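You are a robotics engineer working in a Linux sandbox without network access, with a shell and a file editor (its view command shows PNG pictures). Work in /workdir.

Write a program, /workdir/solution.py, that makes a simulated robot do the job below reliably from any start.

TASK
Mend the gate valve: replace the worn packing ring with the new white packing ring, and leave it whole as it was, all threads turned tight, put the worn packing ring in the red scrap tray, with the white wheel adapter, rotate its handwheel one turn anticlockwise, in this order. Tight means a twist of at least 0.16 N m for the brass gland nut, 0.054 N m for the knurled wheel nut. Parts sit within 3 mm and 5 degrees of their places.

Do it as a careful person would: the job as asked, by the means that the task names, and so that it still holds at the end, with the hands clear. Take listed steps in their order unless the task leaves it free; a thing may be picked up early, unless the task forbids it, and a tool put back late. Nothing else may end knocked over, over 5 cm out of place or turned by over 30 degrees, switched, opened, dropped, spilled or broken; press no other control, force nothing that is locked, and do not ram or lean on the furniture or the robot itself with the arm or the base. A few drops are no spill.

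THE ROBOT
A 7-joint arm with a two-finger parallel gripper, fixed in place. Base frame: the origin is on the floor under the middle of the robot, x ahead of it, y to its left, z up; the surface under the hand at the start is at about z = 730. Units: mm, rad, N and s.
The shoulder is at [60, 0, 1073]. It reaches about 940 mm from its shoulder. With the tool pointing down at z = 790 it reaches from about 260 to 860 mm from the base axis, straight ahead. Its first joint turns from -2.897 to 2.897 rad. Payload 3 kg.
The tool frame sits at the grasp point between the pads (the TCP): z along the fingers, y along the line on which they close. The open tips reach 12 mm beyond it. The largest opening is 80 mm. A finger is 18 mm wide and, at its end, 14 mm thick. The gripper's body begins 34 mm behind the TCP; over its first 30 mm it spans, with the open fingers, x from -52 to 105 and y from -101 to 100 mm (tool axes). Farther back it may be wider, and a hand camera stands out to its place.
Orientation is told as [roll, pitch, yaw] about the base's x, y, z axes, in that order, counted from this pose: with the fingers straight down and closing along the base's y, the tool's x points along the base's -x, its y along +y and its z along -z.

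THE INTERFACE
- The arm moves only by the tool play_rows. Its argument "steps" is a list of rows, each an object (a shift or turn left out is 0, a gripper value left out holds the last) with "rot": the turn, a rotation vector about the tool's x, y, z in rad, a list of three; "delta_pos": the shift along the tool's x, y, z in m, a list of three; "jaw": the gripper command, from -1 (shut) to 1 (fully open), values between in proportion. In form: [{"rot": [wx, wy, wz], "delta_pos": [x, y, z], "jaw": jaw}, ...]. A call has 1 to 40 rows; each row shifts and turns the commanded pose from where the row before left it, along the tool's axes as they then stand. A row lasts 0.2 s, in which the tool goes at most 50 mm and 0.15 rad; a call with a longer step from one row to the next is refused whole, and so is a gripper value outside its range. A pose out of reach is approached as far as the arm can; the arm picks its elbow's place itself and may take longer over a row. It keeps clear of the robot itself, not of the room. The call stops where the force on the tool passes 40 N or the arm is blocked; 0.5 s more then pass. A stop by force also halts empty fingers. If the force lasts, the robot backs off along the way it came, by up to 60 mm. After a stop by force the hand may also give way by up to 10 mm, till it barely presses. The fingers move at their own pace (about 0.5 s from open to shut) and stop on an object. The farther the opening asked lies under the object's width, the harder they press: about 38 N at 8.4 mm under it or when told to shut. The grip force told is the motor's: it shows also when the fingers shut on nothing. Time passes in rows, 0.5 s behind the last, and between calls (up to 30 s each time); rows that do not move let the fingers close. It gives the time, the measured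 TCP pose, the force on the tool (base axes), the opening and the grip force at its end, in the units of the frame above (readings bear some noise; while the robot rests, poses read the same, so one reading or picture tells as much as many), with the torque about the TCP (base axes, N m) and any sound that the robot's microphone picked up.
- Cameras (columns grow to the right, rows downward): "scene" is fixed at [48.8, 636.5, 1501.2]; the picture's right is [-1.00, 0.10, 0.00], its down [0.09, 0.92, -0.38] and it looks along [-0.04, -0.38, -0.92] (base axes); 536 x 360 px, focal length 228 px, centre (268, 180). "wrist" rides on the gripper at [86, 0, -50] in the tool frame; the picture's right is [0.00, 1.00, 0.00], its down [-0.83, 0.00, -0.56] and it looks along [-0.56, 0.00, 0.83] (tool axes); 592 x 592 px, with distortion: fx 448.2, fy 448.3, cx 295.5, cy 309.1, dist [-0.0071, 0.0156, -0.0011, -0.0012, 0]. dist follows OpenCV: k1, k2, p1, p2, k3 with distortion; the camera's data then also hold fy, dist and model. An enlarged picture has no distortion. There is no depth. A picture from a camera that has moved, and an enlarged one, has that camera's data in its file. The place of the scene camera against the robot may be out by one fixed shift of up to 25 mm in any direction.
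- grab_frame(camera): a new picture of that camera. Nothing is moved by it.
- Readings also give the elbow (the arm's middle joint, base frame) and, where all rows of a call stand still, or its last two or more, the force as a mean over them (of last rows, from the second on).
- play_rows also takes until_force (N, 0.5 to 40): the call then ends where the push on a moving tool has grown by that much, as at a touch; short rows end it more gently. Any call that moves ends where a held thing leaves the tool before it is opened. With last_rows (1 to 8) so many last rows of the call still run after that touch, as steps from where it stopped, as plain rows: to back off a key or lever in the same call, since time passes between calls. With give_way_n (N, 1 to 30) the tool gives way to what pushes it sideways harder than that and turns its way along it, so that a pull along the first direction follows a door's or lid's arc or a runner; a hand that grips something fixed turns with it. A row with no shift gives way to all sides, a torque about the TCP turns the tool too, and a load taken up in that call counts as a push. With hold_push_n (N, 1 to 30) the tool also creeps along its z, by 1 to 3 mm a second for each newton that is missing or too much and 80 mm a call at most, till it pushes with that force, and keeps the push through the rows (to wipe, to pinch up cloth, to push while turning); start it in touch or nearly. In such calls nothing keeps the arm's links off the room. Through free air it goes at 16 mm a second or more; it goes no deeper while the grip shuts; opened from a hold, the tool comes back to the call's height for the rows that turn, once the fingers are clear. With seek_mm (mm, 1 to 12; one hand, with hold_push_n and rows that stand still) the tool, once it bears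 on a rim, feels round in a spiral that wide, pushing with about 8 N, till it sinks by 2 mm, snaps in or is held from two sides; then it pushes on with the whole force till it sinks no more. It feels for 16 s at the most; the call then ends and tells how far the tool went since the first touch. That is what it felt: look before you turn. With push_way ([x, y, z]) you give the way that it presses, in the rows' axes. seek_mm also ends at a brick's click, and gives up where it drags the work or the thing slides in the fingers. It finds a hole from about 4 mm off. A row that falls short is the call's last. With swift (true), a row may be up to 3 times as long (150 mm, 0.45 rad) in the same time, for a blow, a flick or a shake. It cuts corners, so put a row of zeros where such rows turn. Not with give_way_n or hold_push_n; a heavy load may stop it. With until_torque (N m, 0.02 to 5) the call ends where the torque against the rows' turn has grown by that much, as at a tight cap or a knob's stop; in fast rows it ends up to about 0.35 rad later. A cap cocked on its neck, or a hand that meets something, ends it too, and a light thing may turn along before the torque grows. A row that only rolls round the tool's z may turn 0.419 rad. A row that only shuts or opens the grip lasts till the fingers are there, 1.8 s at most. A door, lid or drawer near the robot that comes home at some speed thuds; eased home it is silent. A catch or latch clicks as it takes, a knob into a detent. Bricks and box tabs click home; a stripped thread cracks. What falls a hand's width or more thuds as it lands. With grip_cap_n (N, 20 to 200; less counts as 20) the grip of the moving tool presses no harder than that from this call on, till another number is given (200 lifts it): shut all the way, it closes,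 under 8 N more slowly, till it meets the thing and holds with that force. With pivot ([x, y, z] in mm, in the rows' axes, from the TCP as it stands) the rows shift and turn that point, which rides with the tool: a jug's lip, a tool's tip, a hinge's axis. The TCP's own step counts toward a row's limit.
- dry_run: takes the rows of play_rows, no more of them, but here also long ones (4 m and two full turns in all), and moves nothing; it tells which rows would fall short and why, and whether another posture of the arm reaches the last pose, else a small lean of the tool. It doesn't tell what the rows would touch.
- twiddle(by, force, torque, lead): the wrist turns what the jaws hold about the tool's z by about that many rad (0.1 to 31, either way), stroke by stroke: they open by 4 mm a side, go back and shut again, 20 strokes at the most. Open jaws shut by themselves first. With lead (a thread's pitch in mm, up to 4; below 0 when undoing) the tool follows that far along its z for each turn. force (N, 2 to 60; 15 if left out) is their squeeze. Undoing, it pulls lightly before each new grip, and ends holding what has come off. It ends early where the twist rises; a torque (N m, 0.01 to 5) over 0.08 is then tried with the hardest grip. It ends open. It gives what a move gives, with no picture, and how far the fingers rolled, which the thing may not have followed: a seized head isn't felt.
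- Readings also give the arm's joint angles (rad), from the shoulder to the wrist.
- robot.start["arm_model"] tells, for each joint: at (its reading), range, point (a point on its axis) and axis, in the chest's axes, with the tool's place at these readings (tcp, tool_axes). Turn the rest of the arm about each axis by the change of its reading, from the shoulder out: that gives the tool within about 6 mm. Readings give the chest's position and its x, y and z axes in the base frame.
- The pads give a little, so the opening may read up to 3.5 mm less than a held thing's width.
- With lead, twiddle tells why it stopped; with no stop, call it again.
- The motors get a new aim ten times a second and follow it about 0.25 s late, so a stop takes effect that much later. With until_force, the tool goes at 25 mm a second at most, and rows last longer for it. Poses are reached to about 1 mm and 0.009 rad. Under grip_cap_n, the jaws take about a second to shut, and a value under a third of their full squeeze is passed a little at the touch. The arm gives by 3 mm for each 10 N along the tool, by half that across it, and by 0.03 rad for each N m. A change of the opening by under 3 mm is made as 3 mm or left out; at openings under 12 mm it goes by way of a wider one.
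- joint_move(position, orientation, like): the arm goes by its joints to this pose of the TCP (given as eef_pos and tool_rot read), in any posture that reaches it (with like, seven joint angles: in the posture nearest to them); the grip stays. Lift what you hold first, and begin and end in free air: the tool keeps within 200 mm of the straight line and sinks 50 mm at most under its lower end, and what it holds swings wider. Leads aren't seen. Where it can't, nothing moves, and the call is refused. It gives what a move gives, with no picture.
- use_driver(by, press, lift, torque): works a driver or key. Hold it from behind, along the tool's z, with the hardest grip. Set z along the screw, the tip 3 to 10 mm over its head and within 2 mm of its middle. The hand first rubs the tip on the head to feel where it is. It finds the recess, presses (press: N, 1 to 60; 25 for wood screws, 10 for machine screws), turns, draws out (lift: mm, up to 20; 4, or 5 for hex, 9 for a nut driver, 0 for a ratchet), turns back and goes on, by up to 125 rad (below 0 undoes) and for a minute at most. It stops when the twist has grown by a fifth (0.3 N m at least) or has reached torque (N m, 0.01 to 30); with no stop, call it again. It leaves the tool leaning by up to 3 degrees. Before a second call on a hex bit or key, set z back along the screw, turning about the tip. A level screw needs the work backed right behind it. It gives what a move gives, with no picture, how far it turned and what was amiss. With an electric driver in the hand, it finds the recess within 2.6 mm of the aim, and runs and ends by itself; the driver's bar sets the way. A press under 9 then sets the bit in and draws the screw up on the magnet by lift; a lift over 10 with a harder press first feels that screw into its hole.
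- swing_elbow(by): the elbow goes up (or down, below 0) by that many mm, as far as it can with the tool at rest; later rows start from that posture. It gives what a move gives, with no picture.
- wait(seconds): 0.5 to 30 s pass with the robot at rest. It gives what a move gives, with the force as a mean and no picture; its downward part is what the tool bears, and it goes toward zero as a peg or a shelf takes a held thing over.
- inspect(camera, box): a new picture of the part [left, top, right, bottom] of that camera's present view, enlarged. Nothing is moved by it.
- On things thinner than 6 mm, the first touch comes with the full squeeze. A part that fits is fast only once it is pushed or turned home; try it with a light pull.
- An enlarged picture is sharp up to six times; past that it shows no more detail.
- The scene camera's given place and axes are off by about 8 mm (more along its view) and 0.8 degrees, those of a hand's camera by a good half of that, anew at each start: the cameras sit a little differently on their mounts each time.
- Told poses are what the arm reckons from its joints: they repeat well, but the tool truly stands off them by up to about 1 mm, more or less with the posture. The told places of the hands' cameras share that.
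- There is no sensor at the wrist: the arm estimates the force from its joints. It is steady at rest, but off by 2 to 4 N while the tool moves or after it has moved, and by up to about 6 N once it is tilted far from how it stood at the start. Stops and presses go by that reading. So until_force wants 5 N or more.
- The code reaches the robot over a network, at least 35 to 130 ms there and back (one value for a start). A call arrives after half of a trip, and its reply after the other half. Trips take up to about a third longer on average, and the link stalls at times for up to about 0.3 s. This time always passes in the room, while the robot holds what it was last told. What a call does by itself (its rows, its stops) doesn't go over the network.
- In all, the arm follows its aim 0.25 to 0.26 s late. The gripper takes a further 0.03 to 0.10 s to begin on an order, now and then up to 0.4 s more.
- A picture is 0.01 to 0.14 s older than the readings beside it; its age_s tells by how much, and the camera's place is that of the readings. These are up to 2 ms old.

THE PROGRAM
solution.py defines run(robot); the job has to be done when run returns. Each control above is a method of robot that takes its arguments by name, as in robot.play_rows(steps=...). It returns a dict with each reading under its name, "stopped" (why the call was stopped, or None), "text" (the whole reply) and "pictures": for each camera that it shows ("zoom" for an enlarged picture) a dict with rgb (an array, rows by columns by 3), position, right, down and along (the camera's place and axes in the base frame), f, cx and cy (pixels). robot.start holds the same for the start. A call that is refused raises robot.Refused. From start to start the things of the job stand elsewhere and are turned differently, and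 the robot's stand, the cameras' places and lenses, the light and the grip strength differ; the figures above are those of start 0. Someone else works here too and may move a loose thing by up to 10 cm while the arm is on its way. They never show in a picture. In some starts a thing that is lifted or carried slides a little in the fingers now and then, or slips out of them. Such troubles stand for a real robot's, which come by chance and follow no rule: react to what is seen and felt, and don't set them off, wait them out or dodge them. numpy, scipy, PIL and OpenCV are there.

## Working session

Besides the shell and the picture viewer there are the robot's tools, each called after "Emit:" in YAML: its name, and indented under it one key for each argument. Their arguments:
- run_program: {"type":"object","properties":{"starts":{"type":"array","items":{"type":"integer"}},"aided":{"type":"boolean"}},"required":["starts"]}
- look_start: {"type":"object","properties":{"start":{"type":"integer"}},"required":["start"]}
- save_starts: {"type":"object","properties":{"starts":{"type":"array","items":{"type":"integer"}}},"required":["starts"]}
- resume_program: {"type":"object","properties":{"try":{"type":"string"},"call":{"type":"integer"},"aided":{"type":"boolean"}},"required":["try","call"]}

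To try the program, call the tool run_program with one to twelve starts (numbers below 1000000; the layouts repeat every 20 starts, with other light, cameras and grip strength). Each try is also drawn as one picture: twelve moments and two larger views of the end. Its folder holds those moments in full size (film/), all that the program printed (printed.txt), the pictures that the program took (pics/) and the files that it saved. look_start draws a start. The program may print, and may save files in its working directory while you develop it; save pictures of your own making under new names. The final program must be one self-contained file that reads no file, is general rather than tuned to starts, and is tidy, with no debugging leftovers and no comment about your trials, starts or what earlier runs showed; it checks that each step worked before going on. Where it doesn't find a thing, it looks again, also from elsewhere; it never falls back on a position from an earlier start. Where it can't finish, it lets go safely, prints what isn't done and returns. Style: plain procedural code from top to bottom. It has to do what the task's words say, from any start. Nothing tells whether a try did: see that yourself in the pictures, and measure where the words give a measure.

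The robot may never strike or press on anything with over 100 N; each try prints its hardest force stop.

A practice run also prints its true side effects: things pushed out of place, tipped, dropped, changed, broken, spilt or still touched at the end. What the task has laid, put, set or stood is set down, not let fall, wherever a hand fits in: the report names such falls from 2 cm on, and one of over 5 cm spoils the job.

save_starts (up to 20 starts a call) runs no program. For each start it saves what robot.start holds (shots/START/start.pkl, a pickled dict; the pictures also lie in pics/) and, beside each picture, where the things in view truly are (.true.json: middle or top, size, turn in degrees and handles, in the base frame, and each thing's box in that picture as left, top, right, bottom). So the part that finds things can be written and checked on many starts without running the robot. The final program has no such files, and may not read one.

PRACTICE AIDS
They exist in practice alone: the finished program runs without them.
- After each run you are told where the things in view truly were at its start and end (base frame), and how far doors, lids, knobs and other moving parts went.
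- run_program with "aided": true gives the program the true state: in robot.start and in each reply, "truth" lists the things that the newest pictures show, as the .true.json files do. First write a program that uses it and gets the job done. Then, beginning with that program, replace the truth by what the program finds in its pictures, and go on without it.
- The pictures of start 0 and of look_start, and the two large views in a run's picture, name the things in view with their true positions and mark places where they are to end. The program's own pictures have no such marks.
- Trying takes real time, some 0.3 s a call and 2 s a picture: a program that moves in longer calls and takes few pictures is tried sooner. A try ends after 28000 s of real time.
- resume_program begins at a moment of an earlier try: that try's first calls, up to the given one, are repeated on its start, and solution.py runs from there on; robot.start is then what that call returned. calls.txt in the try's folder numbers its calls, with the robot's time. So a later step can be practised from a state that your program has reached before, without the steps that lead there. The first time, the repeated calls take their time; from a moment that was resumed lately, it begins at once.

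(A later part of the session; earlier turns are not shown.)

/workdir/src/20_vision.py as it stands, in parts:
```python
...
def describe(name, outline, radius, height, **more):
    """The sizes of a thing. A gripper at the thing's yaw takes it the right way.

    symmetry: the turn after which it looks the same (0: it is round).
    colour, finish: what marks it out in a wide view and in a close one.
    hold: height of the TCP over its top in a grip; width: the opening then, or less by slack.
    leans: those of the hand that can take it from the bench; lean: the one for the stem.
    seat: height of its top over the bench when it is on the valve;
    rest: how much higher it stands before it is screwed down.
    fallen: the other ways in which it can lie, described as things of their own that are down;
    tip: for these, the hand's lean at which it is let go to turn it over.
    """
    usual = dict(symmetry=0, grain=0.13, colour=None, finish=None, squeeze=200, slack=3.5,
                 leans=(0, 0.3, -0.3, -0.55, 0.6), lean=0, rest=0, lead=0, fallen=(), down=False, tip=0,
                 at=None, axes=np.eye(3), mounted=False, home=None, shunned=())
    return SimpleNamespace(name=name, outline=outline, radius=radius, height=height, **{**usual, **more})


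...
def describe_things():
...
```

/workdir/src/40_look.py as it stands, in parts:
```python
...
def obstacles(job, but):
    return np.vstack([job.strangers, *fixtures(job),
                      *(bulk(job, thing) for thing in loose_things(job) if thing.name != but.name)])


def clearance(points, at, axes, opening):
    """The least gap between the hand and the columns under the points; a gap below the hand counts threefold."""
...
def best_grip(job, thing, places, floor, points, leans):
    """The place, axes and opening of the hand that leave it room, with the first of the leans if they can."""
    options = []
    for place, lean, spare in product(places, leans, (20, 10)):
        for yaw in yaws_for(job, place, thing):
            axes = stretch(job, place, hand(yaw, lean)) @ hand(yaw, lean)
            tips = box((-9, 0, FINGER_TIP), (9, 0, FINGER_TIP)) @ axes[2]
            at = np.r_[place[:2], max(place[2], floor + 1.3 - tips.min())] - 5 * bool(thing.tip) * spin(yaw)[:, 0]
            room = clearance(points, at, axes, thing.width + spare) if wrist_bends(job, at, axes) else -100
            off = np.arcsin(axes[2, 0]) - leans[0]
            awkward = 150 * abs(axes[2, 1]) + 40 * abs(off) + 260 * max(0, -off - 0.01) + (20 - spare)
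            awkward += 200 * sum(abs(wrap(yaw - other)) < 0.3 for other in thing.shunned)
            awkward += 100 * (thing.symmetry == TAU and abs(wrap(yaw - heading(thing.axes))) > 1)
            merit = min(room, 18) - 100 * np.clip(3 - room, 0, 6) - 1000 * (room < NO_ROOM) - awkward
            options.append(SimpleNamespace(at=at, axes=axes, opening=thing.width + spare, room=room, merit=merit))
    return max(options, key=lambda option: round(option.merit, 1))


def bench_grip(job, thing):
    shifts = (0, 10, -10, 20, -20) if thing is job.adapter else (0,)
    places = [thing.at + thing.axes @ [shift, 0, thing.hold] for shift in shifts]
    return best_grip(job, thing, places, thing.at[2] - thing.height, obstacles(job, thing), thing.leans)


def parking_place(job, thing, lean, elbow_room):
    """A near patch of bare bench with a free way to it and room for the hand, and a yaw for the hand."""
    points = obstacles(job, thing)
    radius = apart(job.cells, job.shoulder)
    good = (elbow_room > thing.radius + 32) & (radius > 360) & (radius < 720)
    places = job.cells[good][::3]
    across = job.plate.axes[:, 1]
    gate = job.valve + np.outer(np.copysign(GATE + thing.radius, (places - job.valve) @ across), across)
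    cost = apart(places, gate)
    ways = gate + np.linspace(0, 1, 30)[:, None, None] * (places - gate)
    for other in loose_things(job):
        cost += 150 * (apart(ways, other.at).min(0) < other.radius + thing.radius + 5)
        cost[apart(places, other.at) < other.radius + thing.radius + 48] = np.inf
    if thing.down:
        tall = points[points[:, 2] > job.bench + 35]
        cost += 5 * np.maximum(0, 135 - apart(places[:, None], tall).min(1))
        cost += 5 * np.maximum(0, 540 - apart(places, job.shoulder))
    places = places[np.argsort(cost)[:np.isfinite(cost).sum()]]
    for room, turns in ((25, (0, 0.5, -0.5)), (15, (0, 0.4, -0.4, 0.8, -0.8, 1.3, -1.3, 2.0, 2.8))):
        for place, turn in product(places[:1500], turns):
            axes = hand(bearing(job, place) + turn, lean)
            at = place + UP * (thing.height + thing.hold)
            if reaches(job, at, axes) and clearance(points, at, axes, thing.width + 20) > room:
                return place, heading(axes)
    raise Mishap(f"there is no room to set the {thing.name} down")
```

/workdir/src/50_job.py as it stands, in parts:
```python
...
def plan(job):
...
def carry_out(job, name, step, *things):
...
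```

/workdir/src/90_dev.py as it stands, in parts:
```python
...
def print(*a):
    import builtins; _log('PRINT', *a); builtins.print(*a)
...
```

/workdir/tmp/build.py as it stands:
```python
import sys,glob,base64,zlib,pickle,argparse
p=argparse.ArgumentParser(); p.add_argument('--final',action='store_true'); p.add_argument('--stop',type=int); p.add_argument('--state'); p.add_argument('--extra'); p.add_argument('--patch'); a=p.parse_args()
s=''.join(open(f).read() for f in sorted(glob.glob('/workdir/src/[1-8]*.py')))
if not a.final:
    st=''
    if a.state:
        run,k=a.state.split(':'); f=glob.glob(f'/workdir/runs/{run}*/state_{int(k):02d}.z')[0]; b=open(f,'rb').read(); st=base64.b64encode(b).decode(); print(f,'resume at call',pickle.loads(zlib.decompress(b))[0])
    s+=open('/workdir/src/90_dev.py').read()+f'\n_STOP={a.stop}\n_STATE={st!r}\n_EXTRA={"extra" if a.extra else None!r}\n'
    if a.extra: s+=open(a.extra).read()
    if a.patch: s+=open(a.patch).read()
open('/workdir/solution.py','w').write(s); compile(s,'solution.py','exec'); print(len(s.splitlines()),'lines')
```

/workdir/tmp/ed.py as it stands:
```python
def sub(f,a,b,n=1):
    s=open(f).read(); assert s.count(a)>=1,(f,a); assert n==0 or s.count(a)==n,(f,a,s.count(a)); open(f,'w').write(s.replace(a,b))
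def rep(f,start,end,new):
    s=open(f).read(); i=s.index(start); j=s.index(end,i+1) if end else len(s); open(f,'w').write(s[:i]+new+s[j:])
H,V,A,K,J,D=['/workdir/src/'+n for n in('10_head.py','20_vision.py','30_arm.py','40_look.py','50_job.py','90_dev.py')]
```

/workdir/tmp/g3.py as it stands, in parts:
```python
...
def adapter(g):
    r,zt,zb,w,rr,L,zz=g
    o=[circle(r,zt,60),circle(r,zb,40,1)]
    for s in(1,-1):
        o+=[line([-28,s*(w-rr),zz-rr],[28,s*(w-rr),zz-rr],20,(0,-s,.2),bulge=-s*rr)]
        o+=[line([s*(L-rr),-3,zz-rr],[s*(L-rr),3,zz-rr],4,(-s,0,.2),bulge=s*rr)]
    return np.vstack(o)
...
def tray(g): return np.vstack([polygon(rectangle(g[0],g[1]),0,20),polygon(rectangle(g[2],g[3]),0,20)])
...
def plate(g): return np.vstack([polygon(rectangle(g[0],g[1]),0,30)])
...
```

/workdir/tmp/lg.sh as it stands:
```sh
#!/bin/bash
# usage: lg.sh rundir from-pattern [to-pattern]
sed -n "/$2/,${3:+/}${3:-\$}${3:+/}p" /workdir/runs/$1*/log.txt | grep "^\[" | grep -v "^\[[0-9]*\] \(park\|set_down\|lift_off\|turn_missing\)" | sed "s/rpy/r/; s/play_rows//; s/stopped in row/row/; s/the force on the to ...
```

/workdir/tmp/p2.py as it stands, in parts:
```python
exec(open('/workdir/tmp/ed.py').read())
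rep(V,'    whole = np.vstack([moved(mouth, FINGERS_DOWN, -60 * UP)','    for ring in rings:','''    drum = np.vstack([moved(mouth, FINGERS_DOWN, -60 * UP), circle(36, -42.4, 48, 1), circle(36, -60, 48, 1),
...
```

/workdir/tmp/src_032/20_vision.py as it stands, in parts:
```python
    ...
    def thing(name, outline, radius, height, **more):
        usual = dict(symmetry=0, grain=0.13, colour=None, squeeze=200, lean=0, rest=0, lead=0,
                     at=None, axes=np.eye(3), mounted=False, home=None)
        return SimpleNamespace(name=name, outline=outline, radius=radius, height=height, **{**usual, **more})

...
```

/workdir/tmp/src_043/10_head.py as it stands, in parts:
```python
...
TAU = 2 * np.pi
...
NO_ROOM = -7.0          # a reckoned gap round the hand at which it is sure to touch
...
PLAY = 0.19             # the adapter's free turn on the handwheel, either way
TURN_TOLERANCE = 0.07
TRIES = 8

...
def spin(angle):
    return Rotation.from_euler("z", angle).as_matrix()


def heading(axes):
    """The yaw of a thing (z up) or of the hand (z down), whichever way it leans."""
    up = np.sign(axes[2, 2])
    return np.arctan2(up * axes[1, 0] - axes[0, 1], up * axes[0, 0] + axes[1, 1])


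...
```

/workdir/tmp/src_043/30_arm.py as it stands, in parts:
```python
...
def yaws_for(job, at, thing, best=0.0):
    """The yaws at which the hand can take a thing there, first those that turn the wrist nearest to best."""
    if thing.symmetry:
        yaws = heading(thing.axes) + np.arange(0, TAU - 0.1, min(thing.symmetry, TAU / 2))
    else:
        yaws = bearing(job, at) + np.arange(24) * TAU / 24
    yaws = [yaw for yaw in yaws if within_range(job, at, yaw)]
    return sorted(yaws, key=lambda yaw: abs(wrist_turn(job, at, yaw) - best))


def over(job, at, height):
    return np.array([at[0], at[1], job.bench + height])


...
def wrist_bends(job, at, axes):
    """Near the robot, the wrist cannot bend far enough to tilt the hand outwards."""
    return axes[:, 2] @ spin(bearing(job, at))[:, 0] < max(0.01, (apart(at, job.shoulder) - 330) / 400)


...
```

```bash
cd /workdir && grep -n "fetch wheel adapter" -A3 runs/044_start16/log.txt | cut -c1-200 | head -14; echo; for d in runs/038_start* runs/039_start*; do echo -n "$d "; grep "fetch wheel adapter" -A1 $d/log.txt | grep grip | head -1 | cut -c1-120; done; ls shots | head -30
```

```text
37:[45] fetch wheel adapter
38-[45] grip [316.21 603.28 777.13] wrist 1.07 lean 0.60 roll 0.00 open 34 room -1.3
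39-[48] match adapter  score 0.69 [328.25 585.67 790.02] d [-0.28 -1.85  0.9 ] rpy [  0.    0.  109.7] span [8. 4. 0.] 0.6s ('TRUE', [329.0, 586.0], [730.0, 790.0], -75.0, 0)
40-[50] match adapter  score 0.09 [324.32 587.9  791.06] d [-3.7   1.99  1.94] rpy [  0.    0.  114.8] span [3. 3. 0.] 0.6s ('TRUE', [368.0, 532.0], [730.0, 790.0], -74.0, 0)
--
66:[78] fetch wheel adapter
67-[78] grip [367.8  531.53 777.13] wrist 0.80 lean 0.00 roll 0.00 open 34 room -15.0
68-[81] match adapter  score 0.85 [367.84 531.01 789.85] d [ 0.04 -0.52  0.72] rpy [  0.    0.  105.6] span [8. 4. 0.] 1.7s ('TRUE', [368.0, 532.0], [730.0, 790.0], -74.0, 0)
69-[81] PRINT SETUP there is no room for the hand at the wheel adapter
--
83:[95] fetch wheel adapter
84-[95] grip [367.55 531.22 777.13] wrist 0.80 lean 0.00 roll 0.00 open 34 room -15.0
85-[98] match adapter  score 0.84 [367.84 531.07 789.99] d [ 0.29 -0.15  0.87] rpy [  0.    0.  105.5] span [8. 4. 0.] 0.8s ('TRUE', [368.0, 532.0], [730.0, 790.0], -74.0, 0)
86-[98] PRINT SETUP there is no room for the hand at the wheel adapter

runs/038_start40 [643] grip [587.36 420.51 777.51] wrist -1.66 lean 0.00 roll 0.00 open 34 room 5.7
runs/038_start41 [651] grip [548.05   1.98 778.53] wrist 1.85 lean 0.00 roll 0.00 open 34 room 14.4
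runs/038_start43 [605] grip [ 581.77 -196.07  778.4 ] wrist -1.33 lean 0.00 roll 0.00 open 34 room 38.2
runs/038_start44 [646] grip [598.91 524.14 778.53] wrist -0.29 lean 0.00 roll 0.00 open 34 room 32.4
runs/038_start45 [633] grip [585.06 385.37 778.72] wrist 0.80 lean 0.00 roll 0.00 open 34 room 72.7
runs/038_start46 [629] grip [455.22 587.43 778.35] wrist 1.13 lean 0.00 roll 0.00 open 34 room 29.0
runs/038_start47 [648] grip [579.93 356.97 777.81] wrist -1.50 lean 0.00 roll 0.00 open 34 room 42.6
runs/038_start49 [635] grip [606.19 139.33 777.99] wrist -0.14 lean 0.00 roll 0.00 open 34 room 94.0
runs/038_start50 [604] grip [377.96 504.41 778.12] wrist 0.75 lean 0.00 roll 0.00 open 34 room 18.0
runs/038_start51 [654] grip [581.9  319.33 777.99] wrist -1.04 lean 0.00 roll 0.00 open 34 room 21.4
runs/038_start52 [664] grip [474.93 517.61 777.72] wrist 0.87 lean 0.00 roll 0.00 open 34 room 40.0
runs/038_start53 [629] grip [639.32 348.49 776.82] wrist 0.20 lean 0.00 roll 0.00 open 34 room 71.8
runs/039_start54 [611] grip [612.76 256.18 778.34] wrist -1.04 lean 0.00 roll 0.00 open 34 room 84.6
runs/039_start55 [665] grip [660.2  366.   777.97] wrist -0.94 lean 0.00 roll 0.00 open 34 room 100.0
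runs/039_start56 [624] grip [347.35 579.07 779.39] wrist -1.51 lean 0.60 roll 0.00 open 34 room 18.2
runs/039_start57 [643] grip [754.42 231.04 778.59] wrist -0.03 lean 0.00 roll 0.00 open 34 room 100.0
runs/039_start58 [675] grip [387.19 485.02 777.31] wrist 0.58 lean 0.00 roll 0.00 open 34 room 3.9
runs/039_start59 [631] grip [511.53 417.81 778.29] wrist -1.53 lean 0.00 roll 0.00 open 34 room 29.3
runs/039_start60 [650] grip [588.92 419.79 777.95] wrist -1.66 lean 0.00 roll 0.00 open 34 room 10.8
runs/039_start61 [695] grip [548.22   2.4  777.93] wrist 1.85 lean 0.00 roll 0.00 open 34 room 18.3
runs/039_start62 [646] grip [582.74 504.65 777.76] wrist 2.83 lean 0.00 roll 0.00 open 34 room 22.1
runs/039_start63 [711] grip [ 583.36 -196.43  778.23] wrist -1.33 lean 0.00 roll 0.00 open 34 room 41.9
runs/039_start64 [677] grip [598.16 523.58 778.62] wrist -0.30 lean 0.00 roll 0.00 open 34 room 33.2
runs/039_start65 [613] grip [583.78 384.91 778.1 ] wrist 0.79 lean 0.00 roll 0.00 open 34 room 78.7
0
1
10
11
12
13
14
15
16
17
18
19
2
3
4
5
6
7
8
9
```

View /workdir/runs/044_start16/film.png

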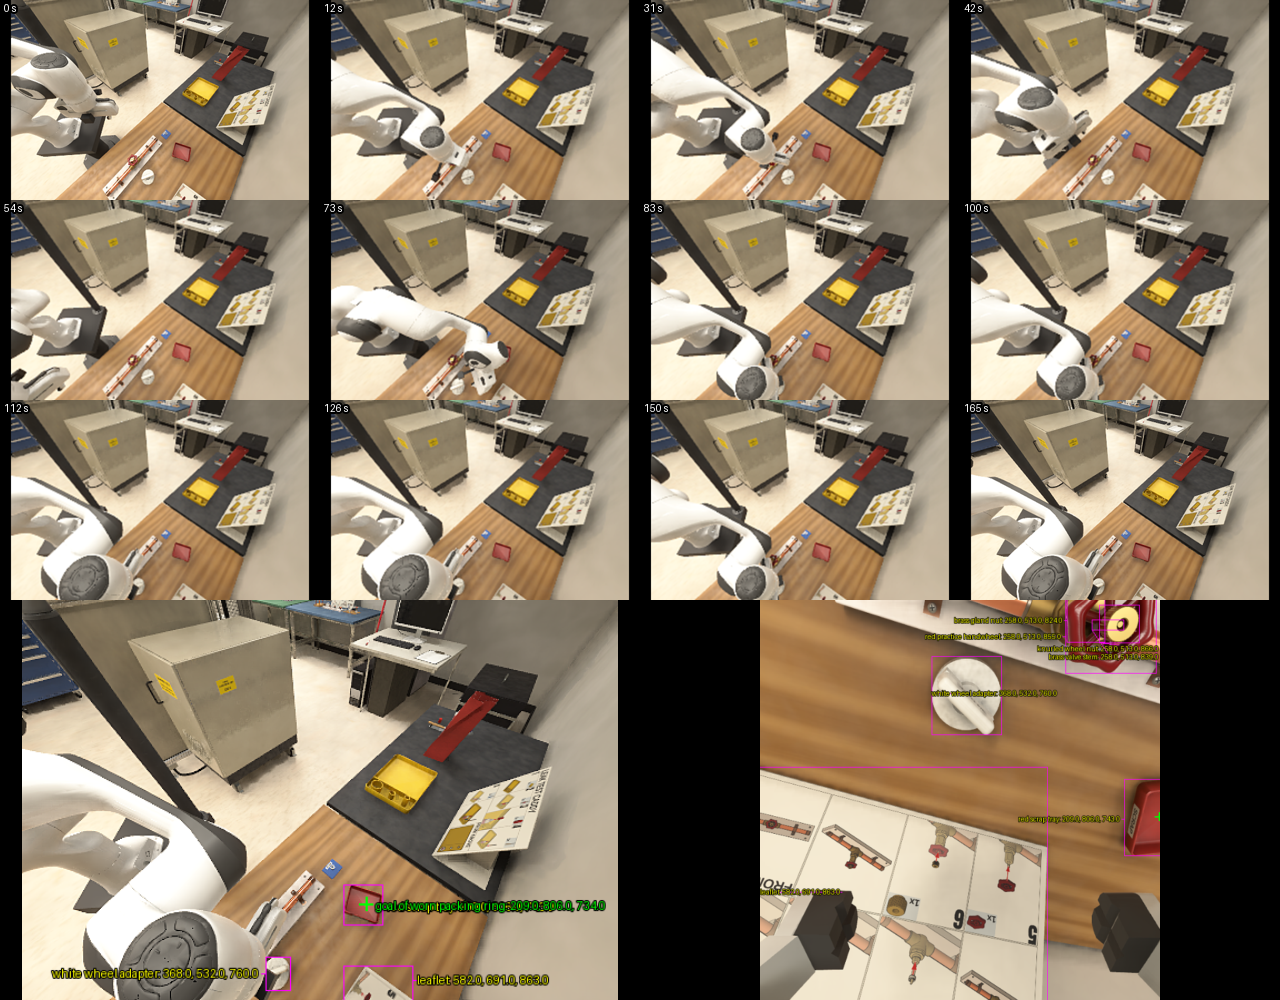

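```bash
cd /workdir && cat > tmp/p3.py <<'EOF'
exec(open('/workdir/tmp/ed.py').read())
sub(V,'''    """The sizes of a thing. A gripper at the thing's yaw takes it the right way.
''','''    """The sizes of a thing. A gripper at the thing's yaw, plus twist, takes it the right way.
''')
sub(V,"squeeze=200, slack=3.5,\n","squeeze=200, slack=3.5, twist=0,\n")
sub(A,"yaws = heading(thing.axes) + np.arange(0, TAU - 0.1, min(thing.symmetry, TAU / 2))","yaws = heading(thing.axes) + thing.twist + np.arange(0, TAU - 0.1, min(thing.symmetry, TAU / 2))")
sub(K,'''            room = clearance(points, at, axes, thing.width + spare) if wrist_bends(job, at, axes) else -100
''','''            opening = min(80, thing.width + spare)
            room = clearance(points, at, axes, opening) if wrist_bends(job, at, axes) else -100
''')
sub(K,"opening=thing.width + spare, room=room","opening=opening, room=room")
rep(K,'def bench_grip(job, thing):','def parking_place','''def bench_grip(job, thing):
    """The best grip on a thing on the bench. The adapter's fin is taken by its ends if its sides are hemmed in."""
    floor, points = thing.at[2] - thing.height, obstacles(job, thing)

    def best(*shifts):
        places = [thing.at + thing.axes @ [shift, 0, thing.hold] for shift in shifts]
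        return best_grip(job, thing, places, floor, points, thing.leans)

    if thing is not job.adapter:
        return best(0)
    thing.twist, thing.width = TAU / 4, FIN_LENGTH
    by_the_ends = best(0)
    if by_the_ends.room > NO_ROOM:
        thing.twist, thing.width = 0, FIN_WIDTH
    return by_the_ends


''')
EOF
cat > tmp/t21.py <<'EOF'
exec(open('/workdir/tmp/dat.py').read())
import zlib
job=SimpleNamespace(**pickle.loads(zlib.decompress(open('/workdir/runs/039_start56/state_12.z','rb').read()))[2])
fresh=describe_things()
for k,v in fresh.items(): vars(getattr(job,k)).update({a:b for a,b in vars(v).items() if a not in ('at','axes','mounted','home')})
a=job.adapter; job.strangers=job.strangers[:0]; job.tray.at=None; job.worn.at=None
print(job.valve,heading(job.plate.axes))
pts=obstacles(job,a)
for across in (84,95,110,130):
  for along in (0,40,80,120):
    out=[]
    for yaw in np.radians(range(0,180,15)):
        a.at=over(job,job.valve+job.plate.axes@[along,across,0],60); R=[]
        for tw,w,sh in ((0,13.7,(0,10,-10,20,-20)),(TAU/4,67.5,(0,))):
            a.width=w; a.axes=spin(heading(job.plate.axes)+yaw); places=[a.at+a.axes@[s,0,a.hold] for s in sh]; a.axes=a.axes@spin(tw)
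            R.append(best_grip(job,a,places,730,pts,a.leans).room)
        out.append('%3.0f/%3.0f'%tuple(R))
    print(across,along,' '.join(out))
EOF
python3 tmp/t21.py
```

```text
[258.43 512.84 874.39] -0.7849451840543564
84 0 -15/ 18  -2/ 14  17/  5   3/  3   4/  3  12/-15  16/-15  12/-15   4/  3   3/  3  17/  5  -2/ 14
84 40   4/ 18  14/  3   8/ 12  19/ -6  24/-15  23/-15  16/-15  21/  4  11/  3  11/ 21 -15/  4 -15/  3
84 80  18/ 23  20/ 24  22/  1  28/-13  24/-15  23/  4  20/  7  11/  9  14/ 13  -3/ 19 -14/ 24   8/ 13
84 120  35/ 20  33/  9  34/ 16  38/ 15  43/  6  34/  9  20/  9  18/  9  16/ 12  15/ 19  15/ 30  25/ 34
95 0 -15/  7   2/  3  10/ 16  11/ 11  13/  7  23/-15  27/-15  23/-15  13/  7  11/ 11  10/ 16   2/  3
95 40   4/  7  22/  6  13/ 25  27/  0  23/-15  23/-15  27/-15  13/  5  21/  5  22/  7  -3/ 13 -15/ 13
95 80  20/ 12  24/ 17  28/  8  35/ -6  33/ -5  24/  4  21/ 14  22/ 15  10/ 22   4/ 29  -5/ 33   8/ 24
95 120  40/ 30  19/ 17  45/ 21  48/ 23  18/ 13  37/ 16  30/ 19  21/ 19  21/ 22  23/ 30  19/ 18  25/ 37
110 0 -15/ 22   9/ 17   6/  6  14/ 16  26/ 15  27/ -4  22/-15  27/ -4  26/ 15  14/ 16   6/  6   9/ 17
110 40   4/ 22  17/  9  19/ 19  28/  9  26/-15  28/-13  22/ -5  27/ 12  17/ 18  16/ 18   4/ 26  -6/ 28
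110 80  22/ 24  24/ 17  35/  7  46/  5  46/  5  38/  7  24/ 12  27/ 24  14/ 35   5/ 44   5/ 46   4/ 38
110 120  40/ 44  33/ 27  25/ 29  28/ 33  25/ 25  38/ 22  44/ 34  27/ 33  29/ 25  33/ 28  25/ 25  22/ 38
130 0   4/ 42   7/ 37  19/ 25  24/ 18  25/ 13  37/  6  42/  1  37/  6  25/ 13  24/ 18  19/ 25   7/ 37
130 40   2/ 42  25/ 28  23/ 23  32/  3  44/  4  47/  6  42/  5  28/  7  23/ 23  20/ 32   4/ 44   6/ 47
130 80  20/ 29  39/ 37  25/ 18  60/ 19  64/ 23  57/ 16  29/ 20  37/ 39  25/ 25  19/ 60  23/ 64  18/ 57
130 120  46/ 63  52/ 44  39/ 40  42/ 47  39/ 43  45/ 35  63/ 46  44/ 52  40/ 39  47/ 42  43/ 39  35/ 45
```

```bash
cd /workdir && cat > tmp/p3.py <<'EOF'
exec(open('/workdir/tmp/ed.py').read())
sub(V,'''    """The sizes of a thing. A gripper at the thing's yaw takes it the right way.
''','''    """The sizes of a thing. A gripper at the thing's yaw, plus twist, takes it the right way.
''')
sub(V,"squeeze=200, slack=3.5,\n","squeeze=200, slack=3.5, twist=0,\n")
sub(A,"yaws = heading(thing.axes) + np.arange(0, TAU - 0.1, min(thing.symmetry, TAU / 2))","yaws = heading(thing.axes) + thing.twist + np.arange(0, TAU - 0.1, min(thing.symmetry, TAU / 2))")
sub(K,'''            room = clearance(points, at, axes, thing.width + spare) if wrist_bends(job, at, axes) else -100
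''','''            opening = min(80, thing.width + spare)
            room = clearance(points, at, axes, opening) if wrist_bends(job, at, axes) else -100
''')
sub(K,"opening=thing.width + spare, room=room","opening=opening, room=room")
rep(K,'def bench_grip(job, thing):','def parking_place','''def bench_grip(job, thing):
    """The best grip on a thing on the bench; the adapter's fin is taken by its ends if its sides are hemmed in."""
    floor, points, best = thing.at[2] - thing.height, obstacles(job, thing), None
    for twist, width, shifts in FIN_GRIPS if thing is job.adapter else [(0, thing.width, [0])]:
        thing.twist, thing.width = twist, width
        places = [thing.at + thing.axes @ [shift, 0, thing.hold] for shift in shifts]
        pose = best_grip(job, thing, places, floor, points, thing.leans)
        if best is None or best.room < min(3, pose.room):
            best, chosen = pose, (twist, width)
    thing.twist, thing.width = chosen
    return best


''')
sub(H,"TURN_TOLERANCE = 0.07\n","""FIN_GRIPS = ((0, 13.7, (0, 10, -10, 20, -20)), (TAU / 4, 67.0, (0,)))   # twist, width, shifts along the fin
TURN_TOLERANCE = 0.07
""")
EOF
python3 tmp/p3.py && cat > tmp/e10.py <<'EOF'

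FIN_GRIPS = FIN_GRIPS[::-1]
def extra(job):
    for s in (plan(job)[0], *plan(job)[-2:]):
        print(s[0], carry_out(job, *s), job.adapter.width)
EOF
python3 tmp/build.py --extra tmp/e10.py
```

```text
1654 lines
```

Emit:
run_program:
  starts: [16,18,1,6]
  aided: true

```text
start 16: the program ran to its end; ended at 260 s after 194 calls; force stops 0; side effects: none; picture: runs/045_start16/film.png
truly, at the start (base frame, mm): brass gland nut middle [258.0, 513.0, 824.0], turned -45.0 degrees; red practice handwheel middle [258.0, 513.0, 855.0], turned -45.0 degrees; knurled wheel nut middle [258.0, 513.0, 866.0], turned -45.0 degrees; red scrap tray top [209.0, 806.0, 734.0], turned 68.0 degrees; white wheel adapter middle [329.0, 586.0, 760.0], turned -75.0 degrees
truly, at the end (base frame, mm): brass gland nut middle [258.0, 513.0, 824.0], turned -45.0 degrees; red practice handwheel middle [258.0, 513.0, 855.0], turned -45.0 degrees; knurled wheel nut middle [258.0, 513.0, 866.0], turned -45.0 degrees; red scrap tray top [209.0, 806.0, 734.0], turned 68.0 degrees; white wheel adapter middle [325.0, 583.0, 760.0], turned -133.0 degrees; brass valve stem middle [258.0, 513.0, 839.0], turned to -0.0 degrees (shut 0.0, open 1440.0); leaflet middle [582.0, 691.0, 863.0], turned -48.0 degrees; red scrap tray middle [209.0, 806.0, 743.0], turned 68.0 degrees
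truly, parts that move: brass valve stem turns from 0 (shut) to 1440 (open) degrees: -0 at the start, -0 to -0 on the way, -0 at the end
find the valve and the things True 13.7
Trouble with 'turn the handwheel': the grip on the wheel adapter missed.
Trouble with 'turn the handwheel': the grip on the wheel adapter missed.
Trouble with 'turn the handwheel': the grip on the wheel adapter missed.
Trouble with 'turn the handwheel': the grip on the wheel adapter missed.
Trouble with 'turn the handwheel': the grip on the wheel adapter missed.
Trouble with 'turn the handwheel': the grip on the wheel adapter missed.
Trouble with 'turn the handwheel': the grip on the wheel adapter missed.
Trouble with 'turn the handwheel': the grip on the wheel adapter missed.
turn the handwheel False 67.0
Traceback (most recent call last):
  File "solution.py", line 1638, in run
    if _EXTRA: return globals()[_EXTRA](job)
                      ~~~~~~~~~~~~~~~~~^^^^^
  File "solution.py", line 1654, in extra
    print(s[0], carry_out(job, *s), job.adapter.width)
                ~~~~~~~~~^^^^^^^^^
  File "solution.py", line 1621, in carry_out
    return _carry(job, name, step, *things)
  File "solution.py", line 1539, in carry_out
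    step(job, *things)
    ~~~~^^^^^^^^^^^^^^
  File "solution.py", line 1460, in tidy_up
    if is_home(job, thing):
       ~~~~~~~^^^^^^^^^^^^
  File "solution.py", line 1453, in is_home
    place, yaw = thing.home
    ^^^^^^^^^^
TypeError: cannot unpack non-iterable NoneType object

start 18: the program ran to its end; ended at 235 s after 170 calls; force stops 0; side effects: none; picture: runs/045_start18/film.png
truly, at the start (base frame, mm): brass gland nut middle [223.0, 477.0, 824.0], turned -45.0 degrees; red practice handwheel middle [223.0, 477.0, 855.0], turned -45.0 degrees; knurled wheel nut middle [223.0, 477.0, 866.0], turned -45.0 degrees; red scrap tray top [262.0, 613.0, 734.0], turned 19.0 degrees; white wheel adapter middle [387.0, 505.0, 760.0], turned 88.0 degrees; brass valve stem middle [223.0, 477.0, 839.0], turned to -0.0 degrees (shut 0.0, open 1440.0); red scrap tray middle [262.0, 613.0, 743.0], turned 19.0 degrees; leaflet middle [466.0, 710.0, 863.0], turned -50.0 degrees
truly, at the end (base frame, mm): red practice handwheel middle [223.0, 477.0, 855.0], turned -47.0 degrees; knurled wheel nut middle [223.0, 477.0, 866.0], turned -47.0 degrees; red scrap tray top [262.0, 613.0, 734.0], turned 19.0 degrees; white wheel adapter middle [387.0, 505.0, 760.0], turned 88.0 degrees; leaflet middle [466.0, 710.0, 863.0], turned -50.0 degrees; red scrap tray middle [262.0, 613.0, 743.0], turned 19.0 degrees
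truly, parts that move: brass valve stem turns from 0 (shut) to 1440 (open) degrees: -0 at the start, -0 to 358.5 on the way, 358.5 at the end
find the valve and the things True 13.7
Trouble with 'turn the handwheel': the wheel adapter slipped out of the fingers.
turn the handwheel True 13.7
put the wheel adapter back True 13.7

start 1: the program ran to its end; ended at 257 s after 193 calls; force stops 0; side effects: none; picture: runs/045_start1/film.png
truly, at the start (base frame, mm): white packing ring middle [465.0, 350.0, 748.0], turned -90.0 degrees; brass gland nut middle [445.0, 80.0, 824.0], turned -90.0 degrees; red practice handwheel middle [445.0, 80.0, 855.0], turned -90.0 degrees; knurled wheel nut middle [445.0, 80.0, 866.0], turned -90.0 degrees; red scrap tray top [576.0, 210.0, 734.0], turned 145.0 degrees; white wheel adapter middle [545.0, 11.0, 760.0], turned 108.0 degrees; brass valve stem middle [445.0, 80.0, 839.0], turned to -0.0 degrees (shut 0.0, open 1440.0); red scrap tray middle [576.0, 210.0, 743.0], turned 145.0 degrees
truly, at the end (base frame, mm): brass gland nut middle [445.0, 80.0, 824.0], turned -90.0 degrees; red practice handwheel middle [445.0, 80.0, 855.0], turned -91.0 degrees; knurled wheel nut middle [445.0, 80.0, 866.0], turned -91.0 degrees; white wheel adapter middle [545.0, 11.0, 760.0], turned 108.0 degrees; red scrap tray middle [576.0, 210.0, 743.0], turned 145.0 degrees; leaflet middle [787.0, 172.0, 863.0], turned -98.0 degrees
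truly, parts that move: brass valve stem turns from 0 (shut) to 1440 (open) degrees: -0 at the start, -0 to 359.3 on the way, 359.3 at the end
find the valve and the things True 13.7
Trouble with 'turn the handwheel': the wheel adapter is not seen to sit still in the fingers.
While recovering: the hand met something while setting the wheel adapter down.
turn the handwheel True 13.7
put the wheel adapter back True 13.7

start 6: the program ran to its end; ended at 627 s after 519 calls; force stops 0; side effects: none; picture: runs/045_start6/film.png
truly, at the start (base frame, mm): brass gland nut middle [293.0, 548.0, 824.0], turned -45.0 degrees; red practice handwheel middle [293.0, 548.0, 855.0], turned -45.0 degrees; knurled wheel nut middle [293.0, 548.0, 866.0], turned -45.0 degrees; red scrap tray top [359.0, 687.0, 734.0], turned -78.0 degrees; white wheel adapter middle [456.0, 588.0, 760.0], turned 121.0 degrees; red scrap tray middle [359.0, 687.0, 743.0], turned -78.0 degrees
truly, at the end (base frame, mm): red scrap tray top [359.0, 687.0, 734.0], turned -78.0 degrees; white wheel adapter middle [452.0, 578.0, 760.0], turned 143.0 degrees; red scrap tray middle [359.0, 687.0, 743.0], turned -78.0 degrees; leaflet middle [596.0, 777.0, 863.0], turned -46.0 degrees
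truly, parts that move: brass valve stem turns from 0 (shut) to 1440 (open) degrees: -0 at the start, -0 to 368 on the way, 368 at the end
find the valve and the things True 13.7
Trouble with 'turn the handwheel': the wheel adapter is not seen to sit still in the fingers.
Trouble with 'turn the handwheel': the wheel adapter is not seen to sit still in the fingers.
Trouble with 'turn the handwheel': the wheel adapter is not seen to sit still in the fingers.
Trouble with 'turn the handwheel': the wheel adapter is not seen to sit still in the fingers.
Trouble with 'turn the handwheel': the handwheel has not gone round by just one turn.
Trouble with 'turn the handwheel': the wheel adapter is not seen to sit still in the fingers.
Trouble with 'turn the handwheel': the wheel adapter is not seen to sit still in the fingers.
Trouble with 'turn the handwheel': the wheel adapter is not seen to sit still in the fingers.
turn the handwheel False 67.0
put the wheel adapter back True 67.0
```

```bash
cd /workdir && W=190 tmp/lg.sh 045_start16 "STEP turn" | head -24; echo ======; W=190 tmp/lg.sh 045_start1/ "STEP turn" 2>/dev/null | head -5;  sed -n '/STEP turn/,$p' runs/045_start1/log.txt | sed "s/rpy/r/; s/play_rows//; s/span \[[^]]*\] [0-9.]*s//; s/  */ /g" | cut -c1-200 | head -60
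```

```text
[45] STEP turn the handwheel t 61.1 [ 1.6 0.3 0. 1.7 -0. 1.1 0.9]
[47] match crown score 0.80 [257.52 511.82 859.12] d [-0.28 -0.33 0.24] r [ 0. 0. 14.2] (TRUE, [258.0, 513.0], [850.0, 861.0], -45.0, 0) 
[47] missing deg 360.2956785928603
[47] fetch wheel adapter
[47] grip [329.71 586.57 777.88] wrist 3.22 lean 0.00 roll 0.00 open 80 room 6.0
[47] grip [348.48 579.66 777.88] wrist -1.46 lean 0.60 roll 0.00 open 34 room 25.5
[49] match adapter score 0.66 [328.63 586.38 790.98] d [-1.09 -0.19 1.09] r [ 0. 0. 146.6] (TRUE, [329.0, 586.0], [730.0, 790.0], -75.0, 0)
[51] match adapter score 0.54 [328.59 586.59 792.33] d [0.13 0.74 2.45] r [ 0. 0. 141.] (TRUE, [329.0, 586.0], [730.0, 790.0], -75.0, 0)
[62] {grip_cap_n: 200} t 85.2 [327.5, 584.9, 778.6] [0.0, -0.004, -2.245] F [0.3, 0.7, 0.5] Tz -0.01 w 13.7 stop: 
[63] PRINT Trouble with turn the handwheel: the grip on the wheel adapter missed.
[63] joints [ 0.9 0.74 0.25 1.81 -0.29 0.62 -2.72] [327.7 584.9 778.5] [0.0, -0.004, -2.245] 
[63] recover
[67] match crown score 0.80 [257.49 511.72 859.41] d [-0.3 -0.43 0.53] r [ 0. 0. 14.1] (TRUE, [258.0, 513.0], [850.0, 861.0], -45.0, 0) 
[67] missing deg 360.3898074107115
[67] fetch wheel adapter
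[67] grip [327.22 584.22 777.88] wrist 2.89 lean 0.00 roll 0.00 open 80 room 10.8
[67] grip [342.77 571.64 777.88] wrist -1.79 lean 0.60 roll -0.00 open 34 room -5.8
[69] match adapter score 0.65 [326.32 583.53 791.18] d [-0.9 -0.68 1.3 ] r [ 0. 0. 150.] (TRUE, [327.0, 584.0], [730.0, 790.0], -129.0, 0)
[71] match adapter score 0.66 [326.53 583.96 791.48] d [0.59 0.96 1.6 ] r [ 0. 0. 154.1] (TRUE, [327.0, 584.0], [730.0, 790.0], -129.0, 0)
[82] {grip_cap_n: 200} t 113.4 [326.2, 582.1, 777.4] [-0.002, 0.002, -2.021] F [1.3, -1.7, 1.5] Tz -0.03 w 13.7 stop: 
[83] PRINT Trouble with turn the handwheel: the grip on the wheel adapter missed.
[83] joints [ 0.86 0.74 0.3 1.83 -0.34 0.62 -2.9 ] [326.3 582.2 777.5] [-0.002, 0.002, -2.021] 
[83] recover
[87] match crown score 0.81 [257.62 511.94 859.06] d [-0.18 -0.21 0.17] r [ 0. 0. 14.2] (TRUE, [258.0, 513.0], [850.0, 861.0], -45.0, 0) 
======
[40] STEP turn the handwheel t 52.5 [ 0.4 -0.2 0.4 2.4 0.1 1. 0.8]
[40] turn_missing
[42] match crown score 0.82 [444.96 79.48 859.19] d [ 0.22 -0.27 -0.14] r [ 0. 0. 29.2] ('TRUE', [445.0, 80.0], [850.0, 861.0], -90.0, 0) ('STEM', -0.0)
[42] missing deg 359.83728414701426
[42] fetch wheel adapter
[42] grip [543.53 9.88 778.33] wrist 0.26 lean 0.00 roll 0.00 open 80 room 7.1
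[42] grip [546.26 0.26 778.33] wrist 1.85 lean 0.00 roll 0.00 open 34 room 15.4
[44] match adapter score 0.75 [544.73 10.93 789.58] d [ 1.19 1.05 -0.75] r [ 0. 0. 107.5] ('TRUE', [545.0, 11.0], [730.0, 790.0], 108.0, 0)
[46] match adapter score 0.72 [544.77 10.72 789.84] d [ 0.41 -0.1 -0.48] r [ 0. 0. 107.4] ('TRUE', [545.0, 11.0], [730.0, 790.0], 108.0, 0)
[57] {'grip_cap_n': 200} t 72.7 [544.0, 11.1, 778.6] [0.0, 0.0, 0.303] F [0.8, -2.2, -0.6] Tz -0.03 w 67.7 stop: 
[59] thread_on 0.5094204844280759
[63] match adapter HELD score 0.50 [448.05 76.86 931.99] d [ 3.47 -3.07 -5.44] r [ 1.6 1.8 25.9] ('TRUE', [445.0, 80.0], [877.0, 937.0], 29.0, 0)
[65] match adapter HELD score 0.56 [442.05 82.03 942.44] d [-2.75 2.43 5.31] r [-0.9 -1.6 32.3] ('TRUE', [443.0, 83.0], [881.0, 945.0], 33.0, 2)
[71] match adapter HELD score 0.50 [447.09 75.1 931.03] d [ 1.87 -4.05 -5.71] r [ 1.6 -2.7 32.9] ('TRUE', [446.0, 80.0], [875.0, 939.0], 30.0, 2)
[72] match adapter HELD score 0.50 [450.92 72.94 928. ] d [ 5.7 -6.2 -8.74] r [ 6.8 4.1 17.2] ('TRUE', [446.0, 80.0], [875.0, 939.0], 30.0, 2)
[75] PRINT Trouble with 'turn the handwheel': the wheel adapter is not seen to sit still in the fingers.
[75] joints [ 0.18 -0.29 0.06 2.84 -0.2 0.46 1.26] [438.1 85.3 933.1] [0.077, -0.16, -0.853] 
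[75] recover
[75] put_back wheel adapter
[75] set_down [544.25 10.55 730.33] 1.875341268565926 87.0
[80] match adapter HELD score 0.47 [545.59 9.76 822.91] d [ 1.24 -0.65 0.57] r [ 6.4 -3.3 112.1] ('TRUE', [540.0, 8.0], [762.0, 838.0], 121.0, 10)
[81] match adapter HELD score 0.47 [545.6 10.76 823.21] d [1.25 0.35 0.87] r [ 6.3 -0.5 108. ] ('TRUE', [540.0, 8.0], [762.0, 838.0], 121.0, 10)
[82] {'until_force': 8} t 103.9 [538.5, 4.8, 800.0] [0.084, -0.161, 0.511] F [0.7, -0.6, -2.4] Tz -0.33 w 67.7 stop: stopped in row 6: the force on the tool changed by as much a
[83] PRINT While recovering: the hand met something while setting the wheel adapter down.
[85] park
[85] place [614.73 -85.25 730.33] [163.97 170.99] r 561 wrist 0.50 lean -0.16 0.0s
[87] set_down [614.73 -85.25 730.33] 1.7073267388752695 83.0
[93] match adapter HELD score 0.48 [616.71 -86.66 821.97] d [ 2.31 -1.28 0.13] r [ 6.9 -4.2 105.1] ('TRUE', [609.0, -87.0], [762.0, 838.0], 111.0, 10)
[94] match adapter HELD score 0.47 [616.42 -85.99 822.62] d [ 2.02 -0.62 0.78] r [ 8.2 -2.5 103.4] ('TRUE', [609.0, -87.0], [762.0, 838.0], 111.0, 10)
[99] turn_missing
[101] match crown score 0.81 [444.97 79.84 858.9 ] d [ 0.24 0.09 -0.43] r [ 0. 0. 29.1] ('TRUE', [445.0, 80.0], [850.0, 861.0], -90.0, 0) ('STEM', 0.0)
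[101] missing deg 359.93100278599945
[101] fetch wheel adapter
[101] grip [614.8 -85.07 778.33] wrist 0.28 lean 0.00 roll 0.00 open 80 room 2.7
[101] grip [ 617.33 -104.91 778.33] wrist -1.26 lean 0.00 roll 0.00 open 34 room 13.7
[104] match adapter score 0.83 [610.45 -88.11 791.04] d [-4.35 -3.04 0.71] r [ 0. 0. 113.6] ('TRUE', [611.0, -88.0], [730.0, 790.0], 114.0, 0)
[106] match adapter score 0.90 [610.47 -88.49 790.9 ] d [ 0. -0.09 0.57] r [ 0. 0. 114.1] ('TRUE', [611.0, -88.0], [730.0, 790.0], 114.0, 0)
[117] {'grip_cap_n': 200} t 146.6 [617.7, -106.5, 778.4] [-0.002, 0.007, -1.15] F [-2.2, -2.7, -0.5] Tz 0.0 w 13.7 stop: 
[119] thread_on 2.602179888000492
[126] match adapter HELD score 0.76 [443.53 80.24 938.5 ] d [-0.73 -0.2 0.66] r [ -0.3 0.6 149. ] ('TRUE', [444.0, 80.0], [877.0, 938.0], 149.0, 1)
[132] match adapter HELD score 0.77 [445.45 79.12 936.4 ] d [-0.01 -0.03 -0.02] r [ -0.3 0.5 148.9] ('TRUE', [446.0, 79.0], [875.0, 936.0], 149.0, 1)
[139] {'until_force': 7} t 171.4 [461.7, 70.0, 896.5] [0.005, -0.003, -0.534] F [-0.3, -1.6, -2.0] Tz -0.05 w 13.7 stop: stopped in row 6: the force on the tool changed by as much a
[141] stroke 3.141592653589793
[153] {'grip_cap_n': 200} t 197.6 [462.8, 73.4, 897.0] [0.004, 0.0, -0.34] F [0.4, -1.2, 0.0] Tz -0.02 w 13.7 stop: 
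[153] stroke 3.137981078620573
[168] {'grip_cap_n': 200} t 223.7 [463.9, 72.8, 896.2] [0.005, 0.0, -0.347] F [-1.4, -1.5, -1.1] Tz -0.22 w 13.7 stop: 
[168] stroke 0.003981078620572731
[171] put_back wheel adapter
[171] set_down [544.25 10.55 730.33] 1.875341268565926 33.7
[178] match adapter HELD score 0.86 [544.3 10.29 821.14] d [ 0.05 -0.47 -1.27] r [ -0.2 0.1 107. ] ('TRUE', [545.0, 10.0], [760.0, 820.0], 107.0, 0)
[185] {'until_force': 6} t 244.8 [551.2, -8.8, 778.5] [0.002, 0.002, -1.255] F [-1.0, -2.4, -1.5] Tz -0.09 w 13.7 stop: stopped in row 12: the force on the tool changed by as much 
[189] turn_missing
[191] match crown score 0.83 [444.93 79.86 859.04] d [ 0.2 0.11 -0.29] r [ 0. 0. 28.2] ('TRUE', [445.0, 80.0], [850.0, 861.0], -91.0, 0) ('STEM', 359.3)
[191] missing deg 0.7961946895828949
[191] PRINT turn the handwheel True 13.7
[191] STEP put the wheel adapter back t 253.1 [-0.1 -0.1 0.3 2.7 0.1 0.5 -0.1]
[193] match adapter score 0.90 [544.6 11. 791.07] d [0.35 0.45 0.74] r [ 0. 0. 107.7] ('TRUE', [545.0, 11.0], [730.0, 790.0], 108.0, 0)
[193] PRINT put the wheel adapter back True 13.7
[193] {'': 402, 'grab_frame': 12, 'inspect': 74, 'swing_elbow': 1, 'wait': 9}
```

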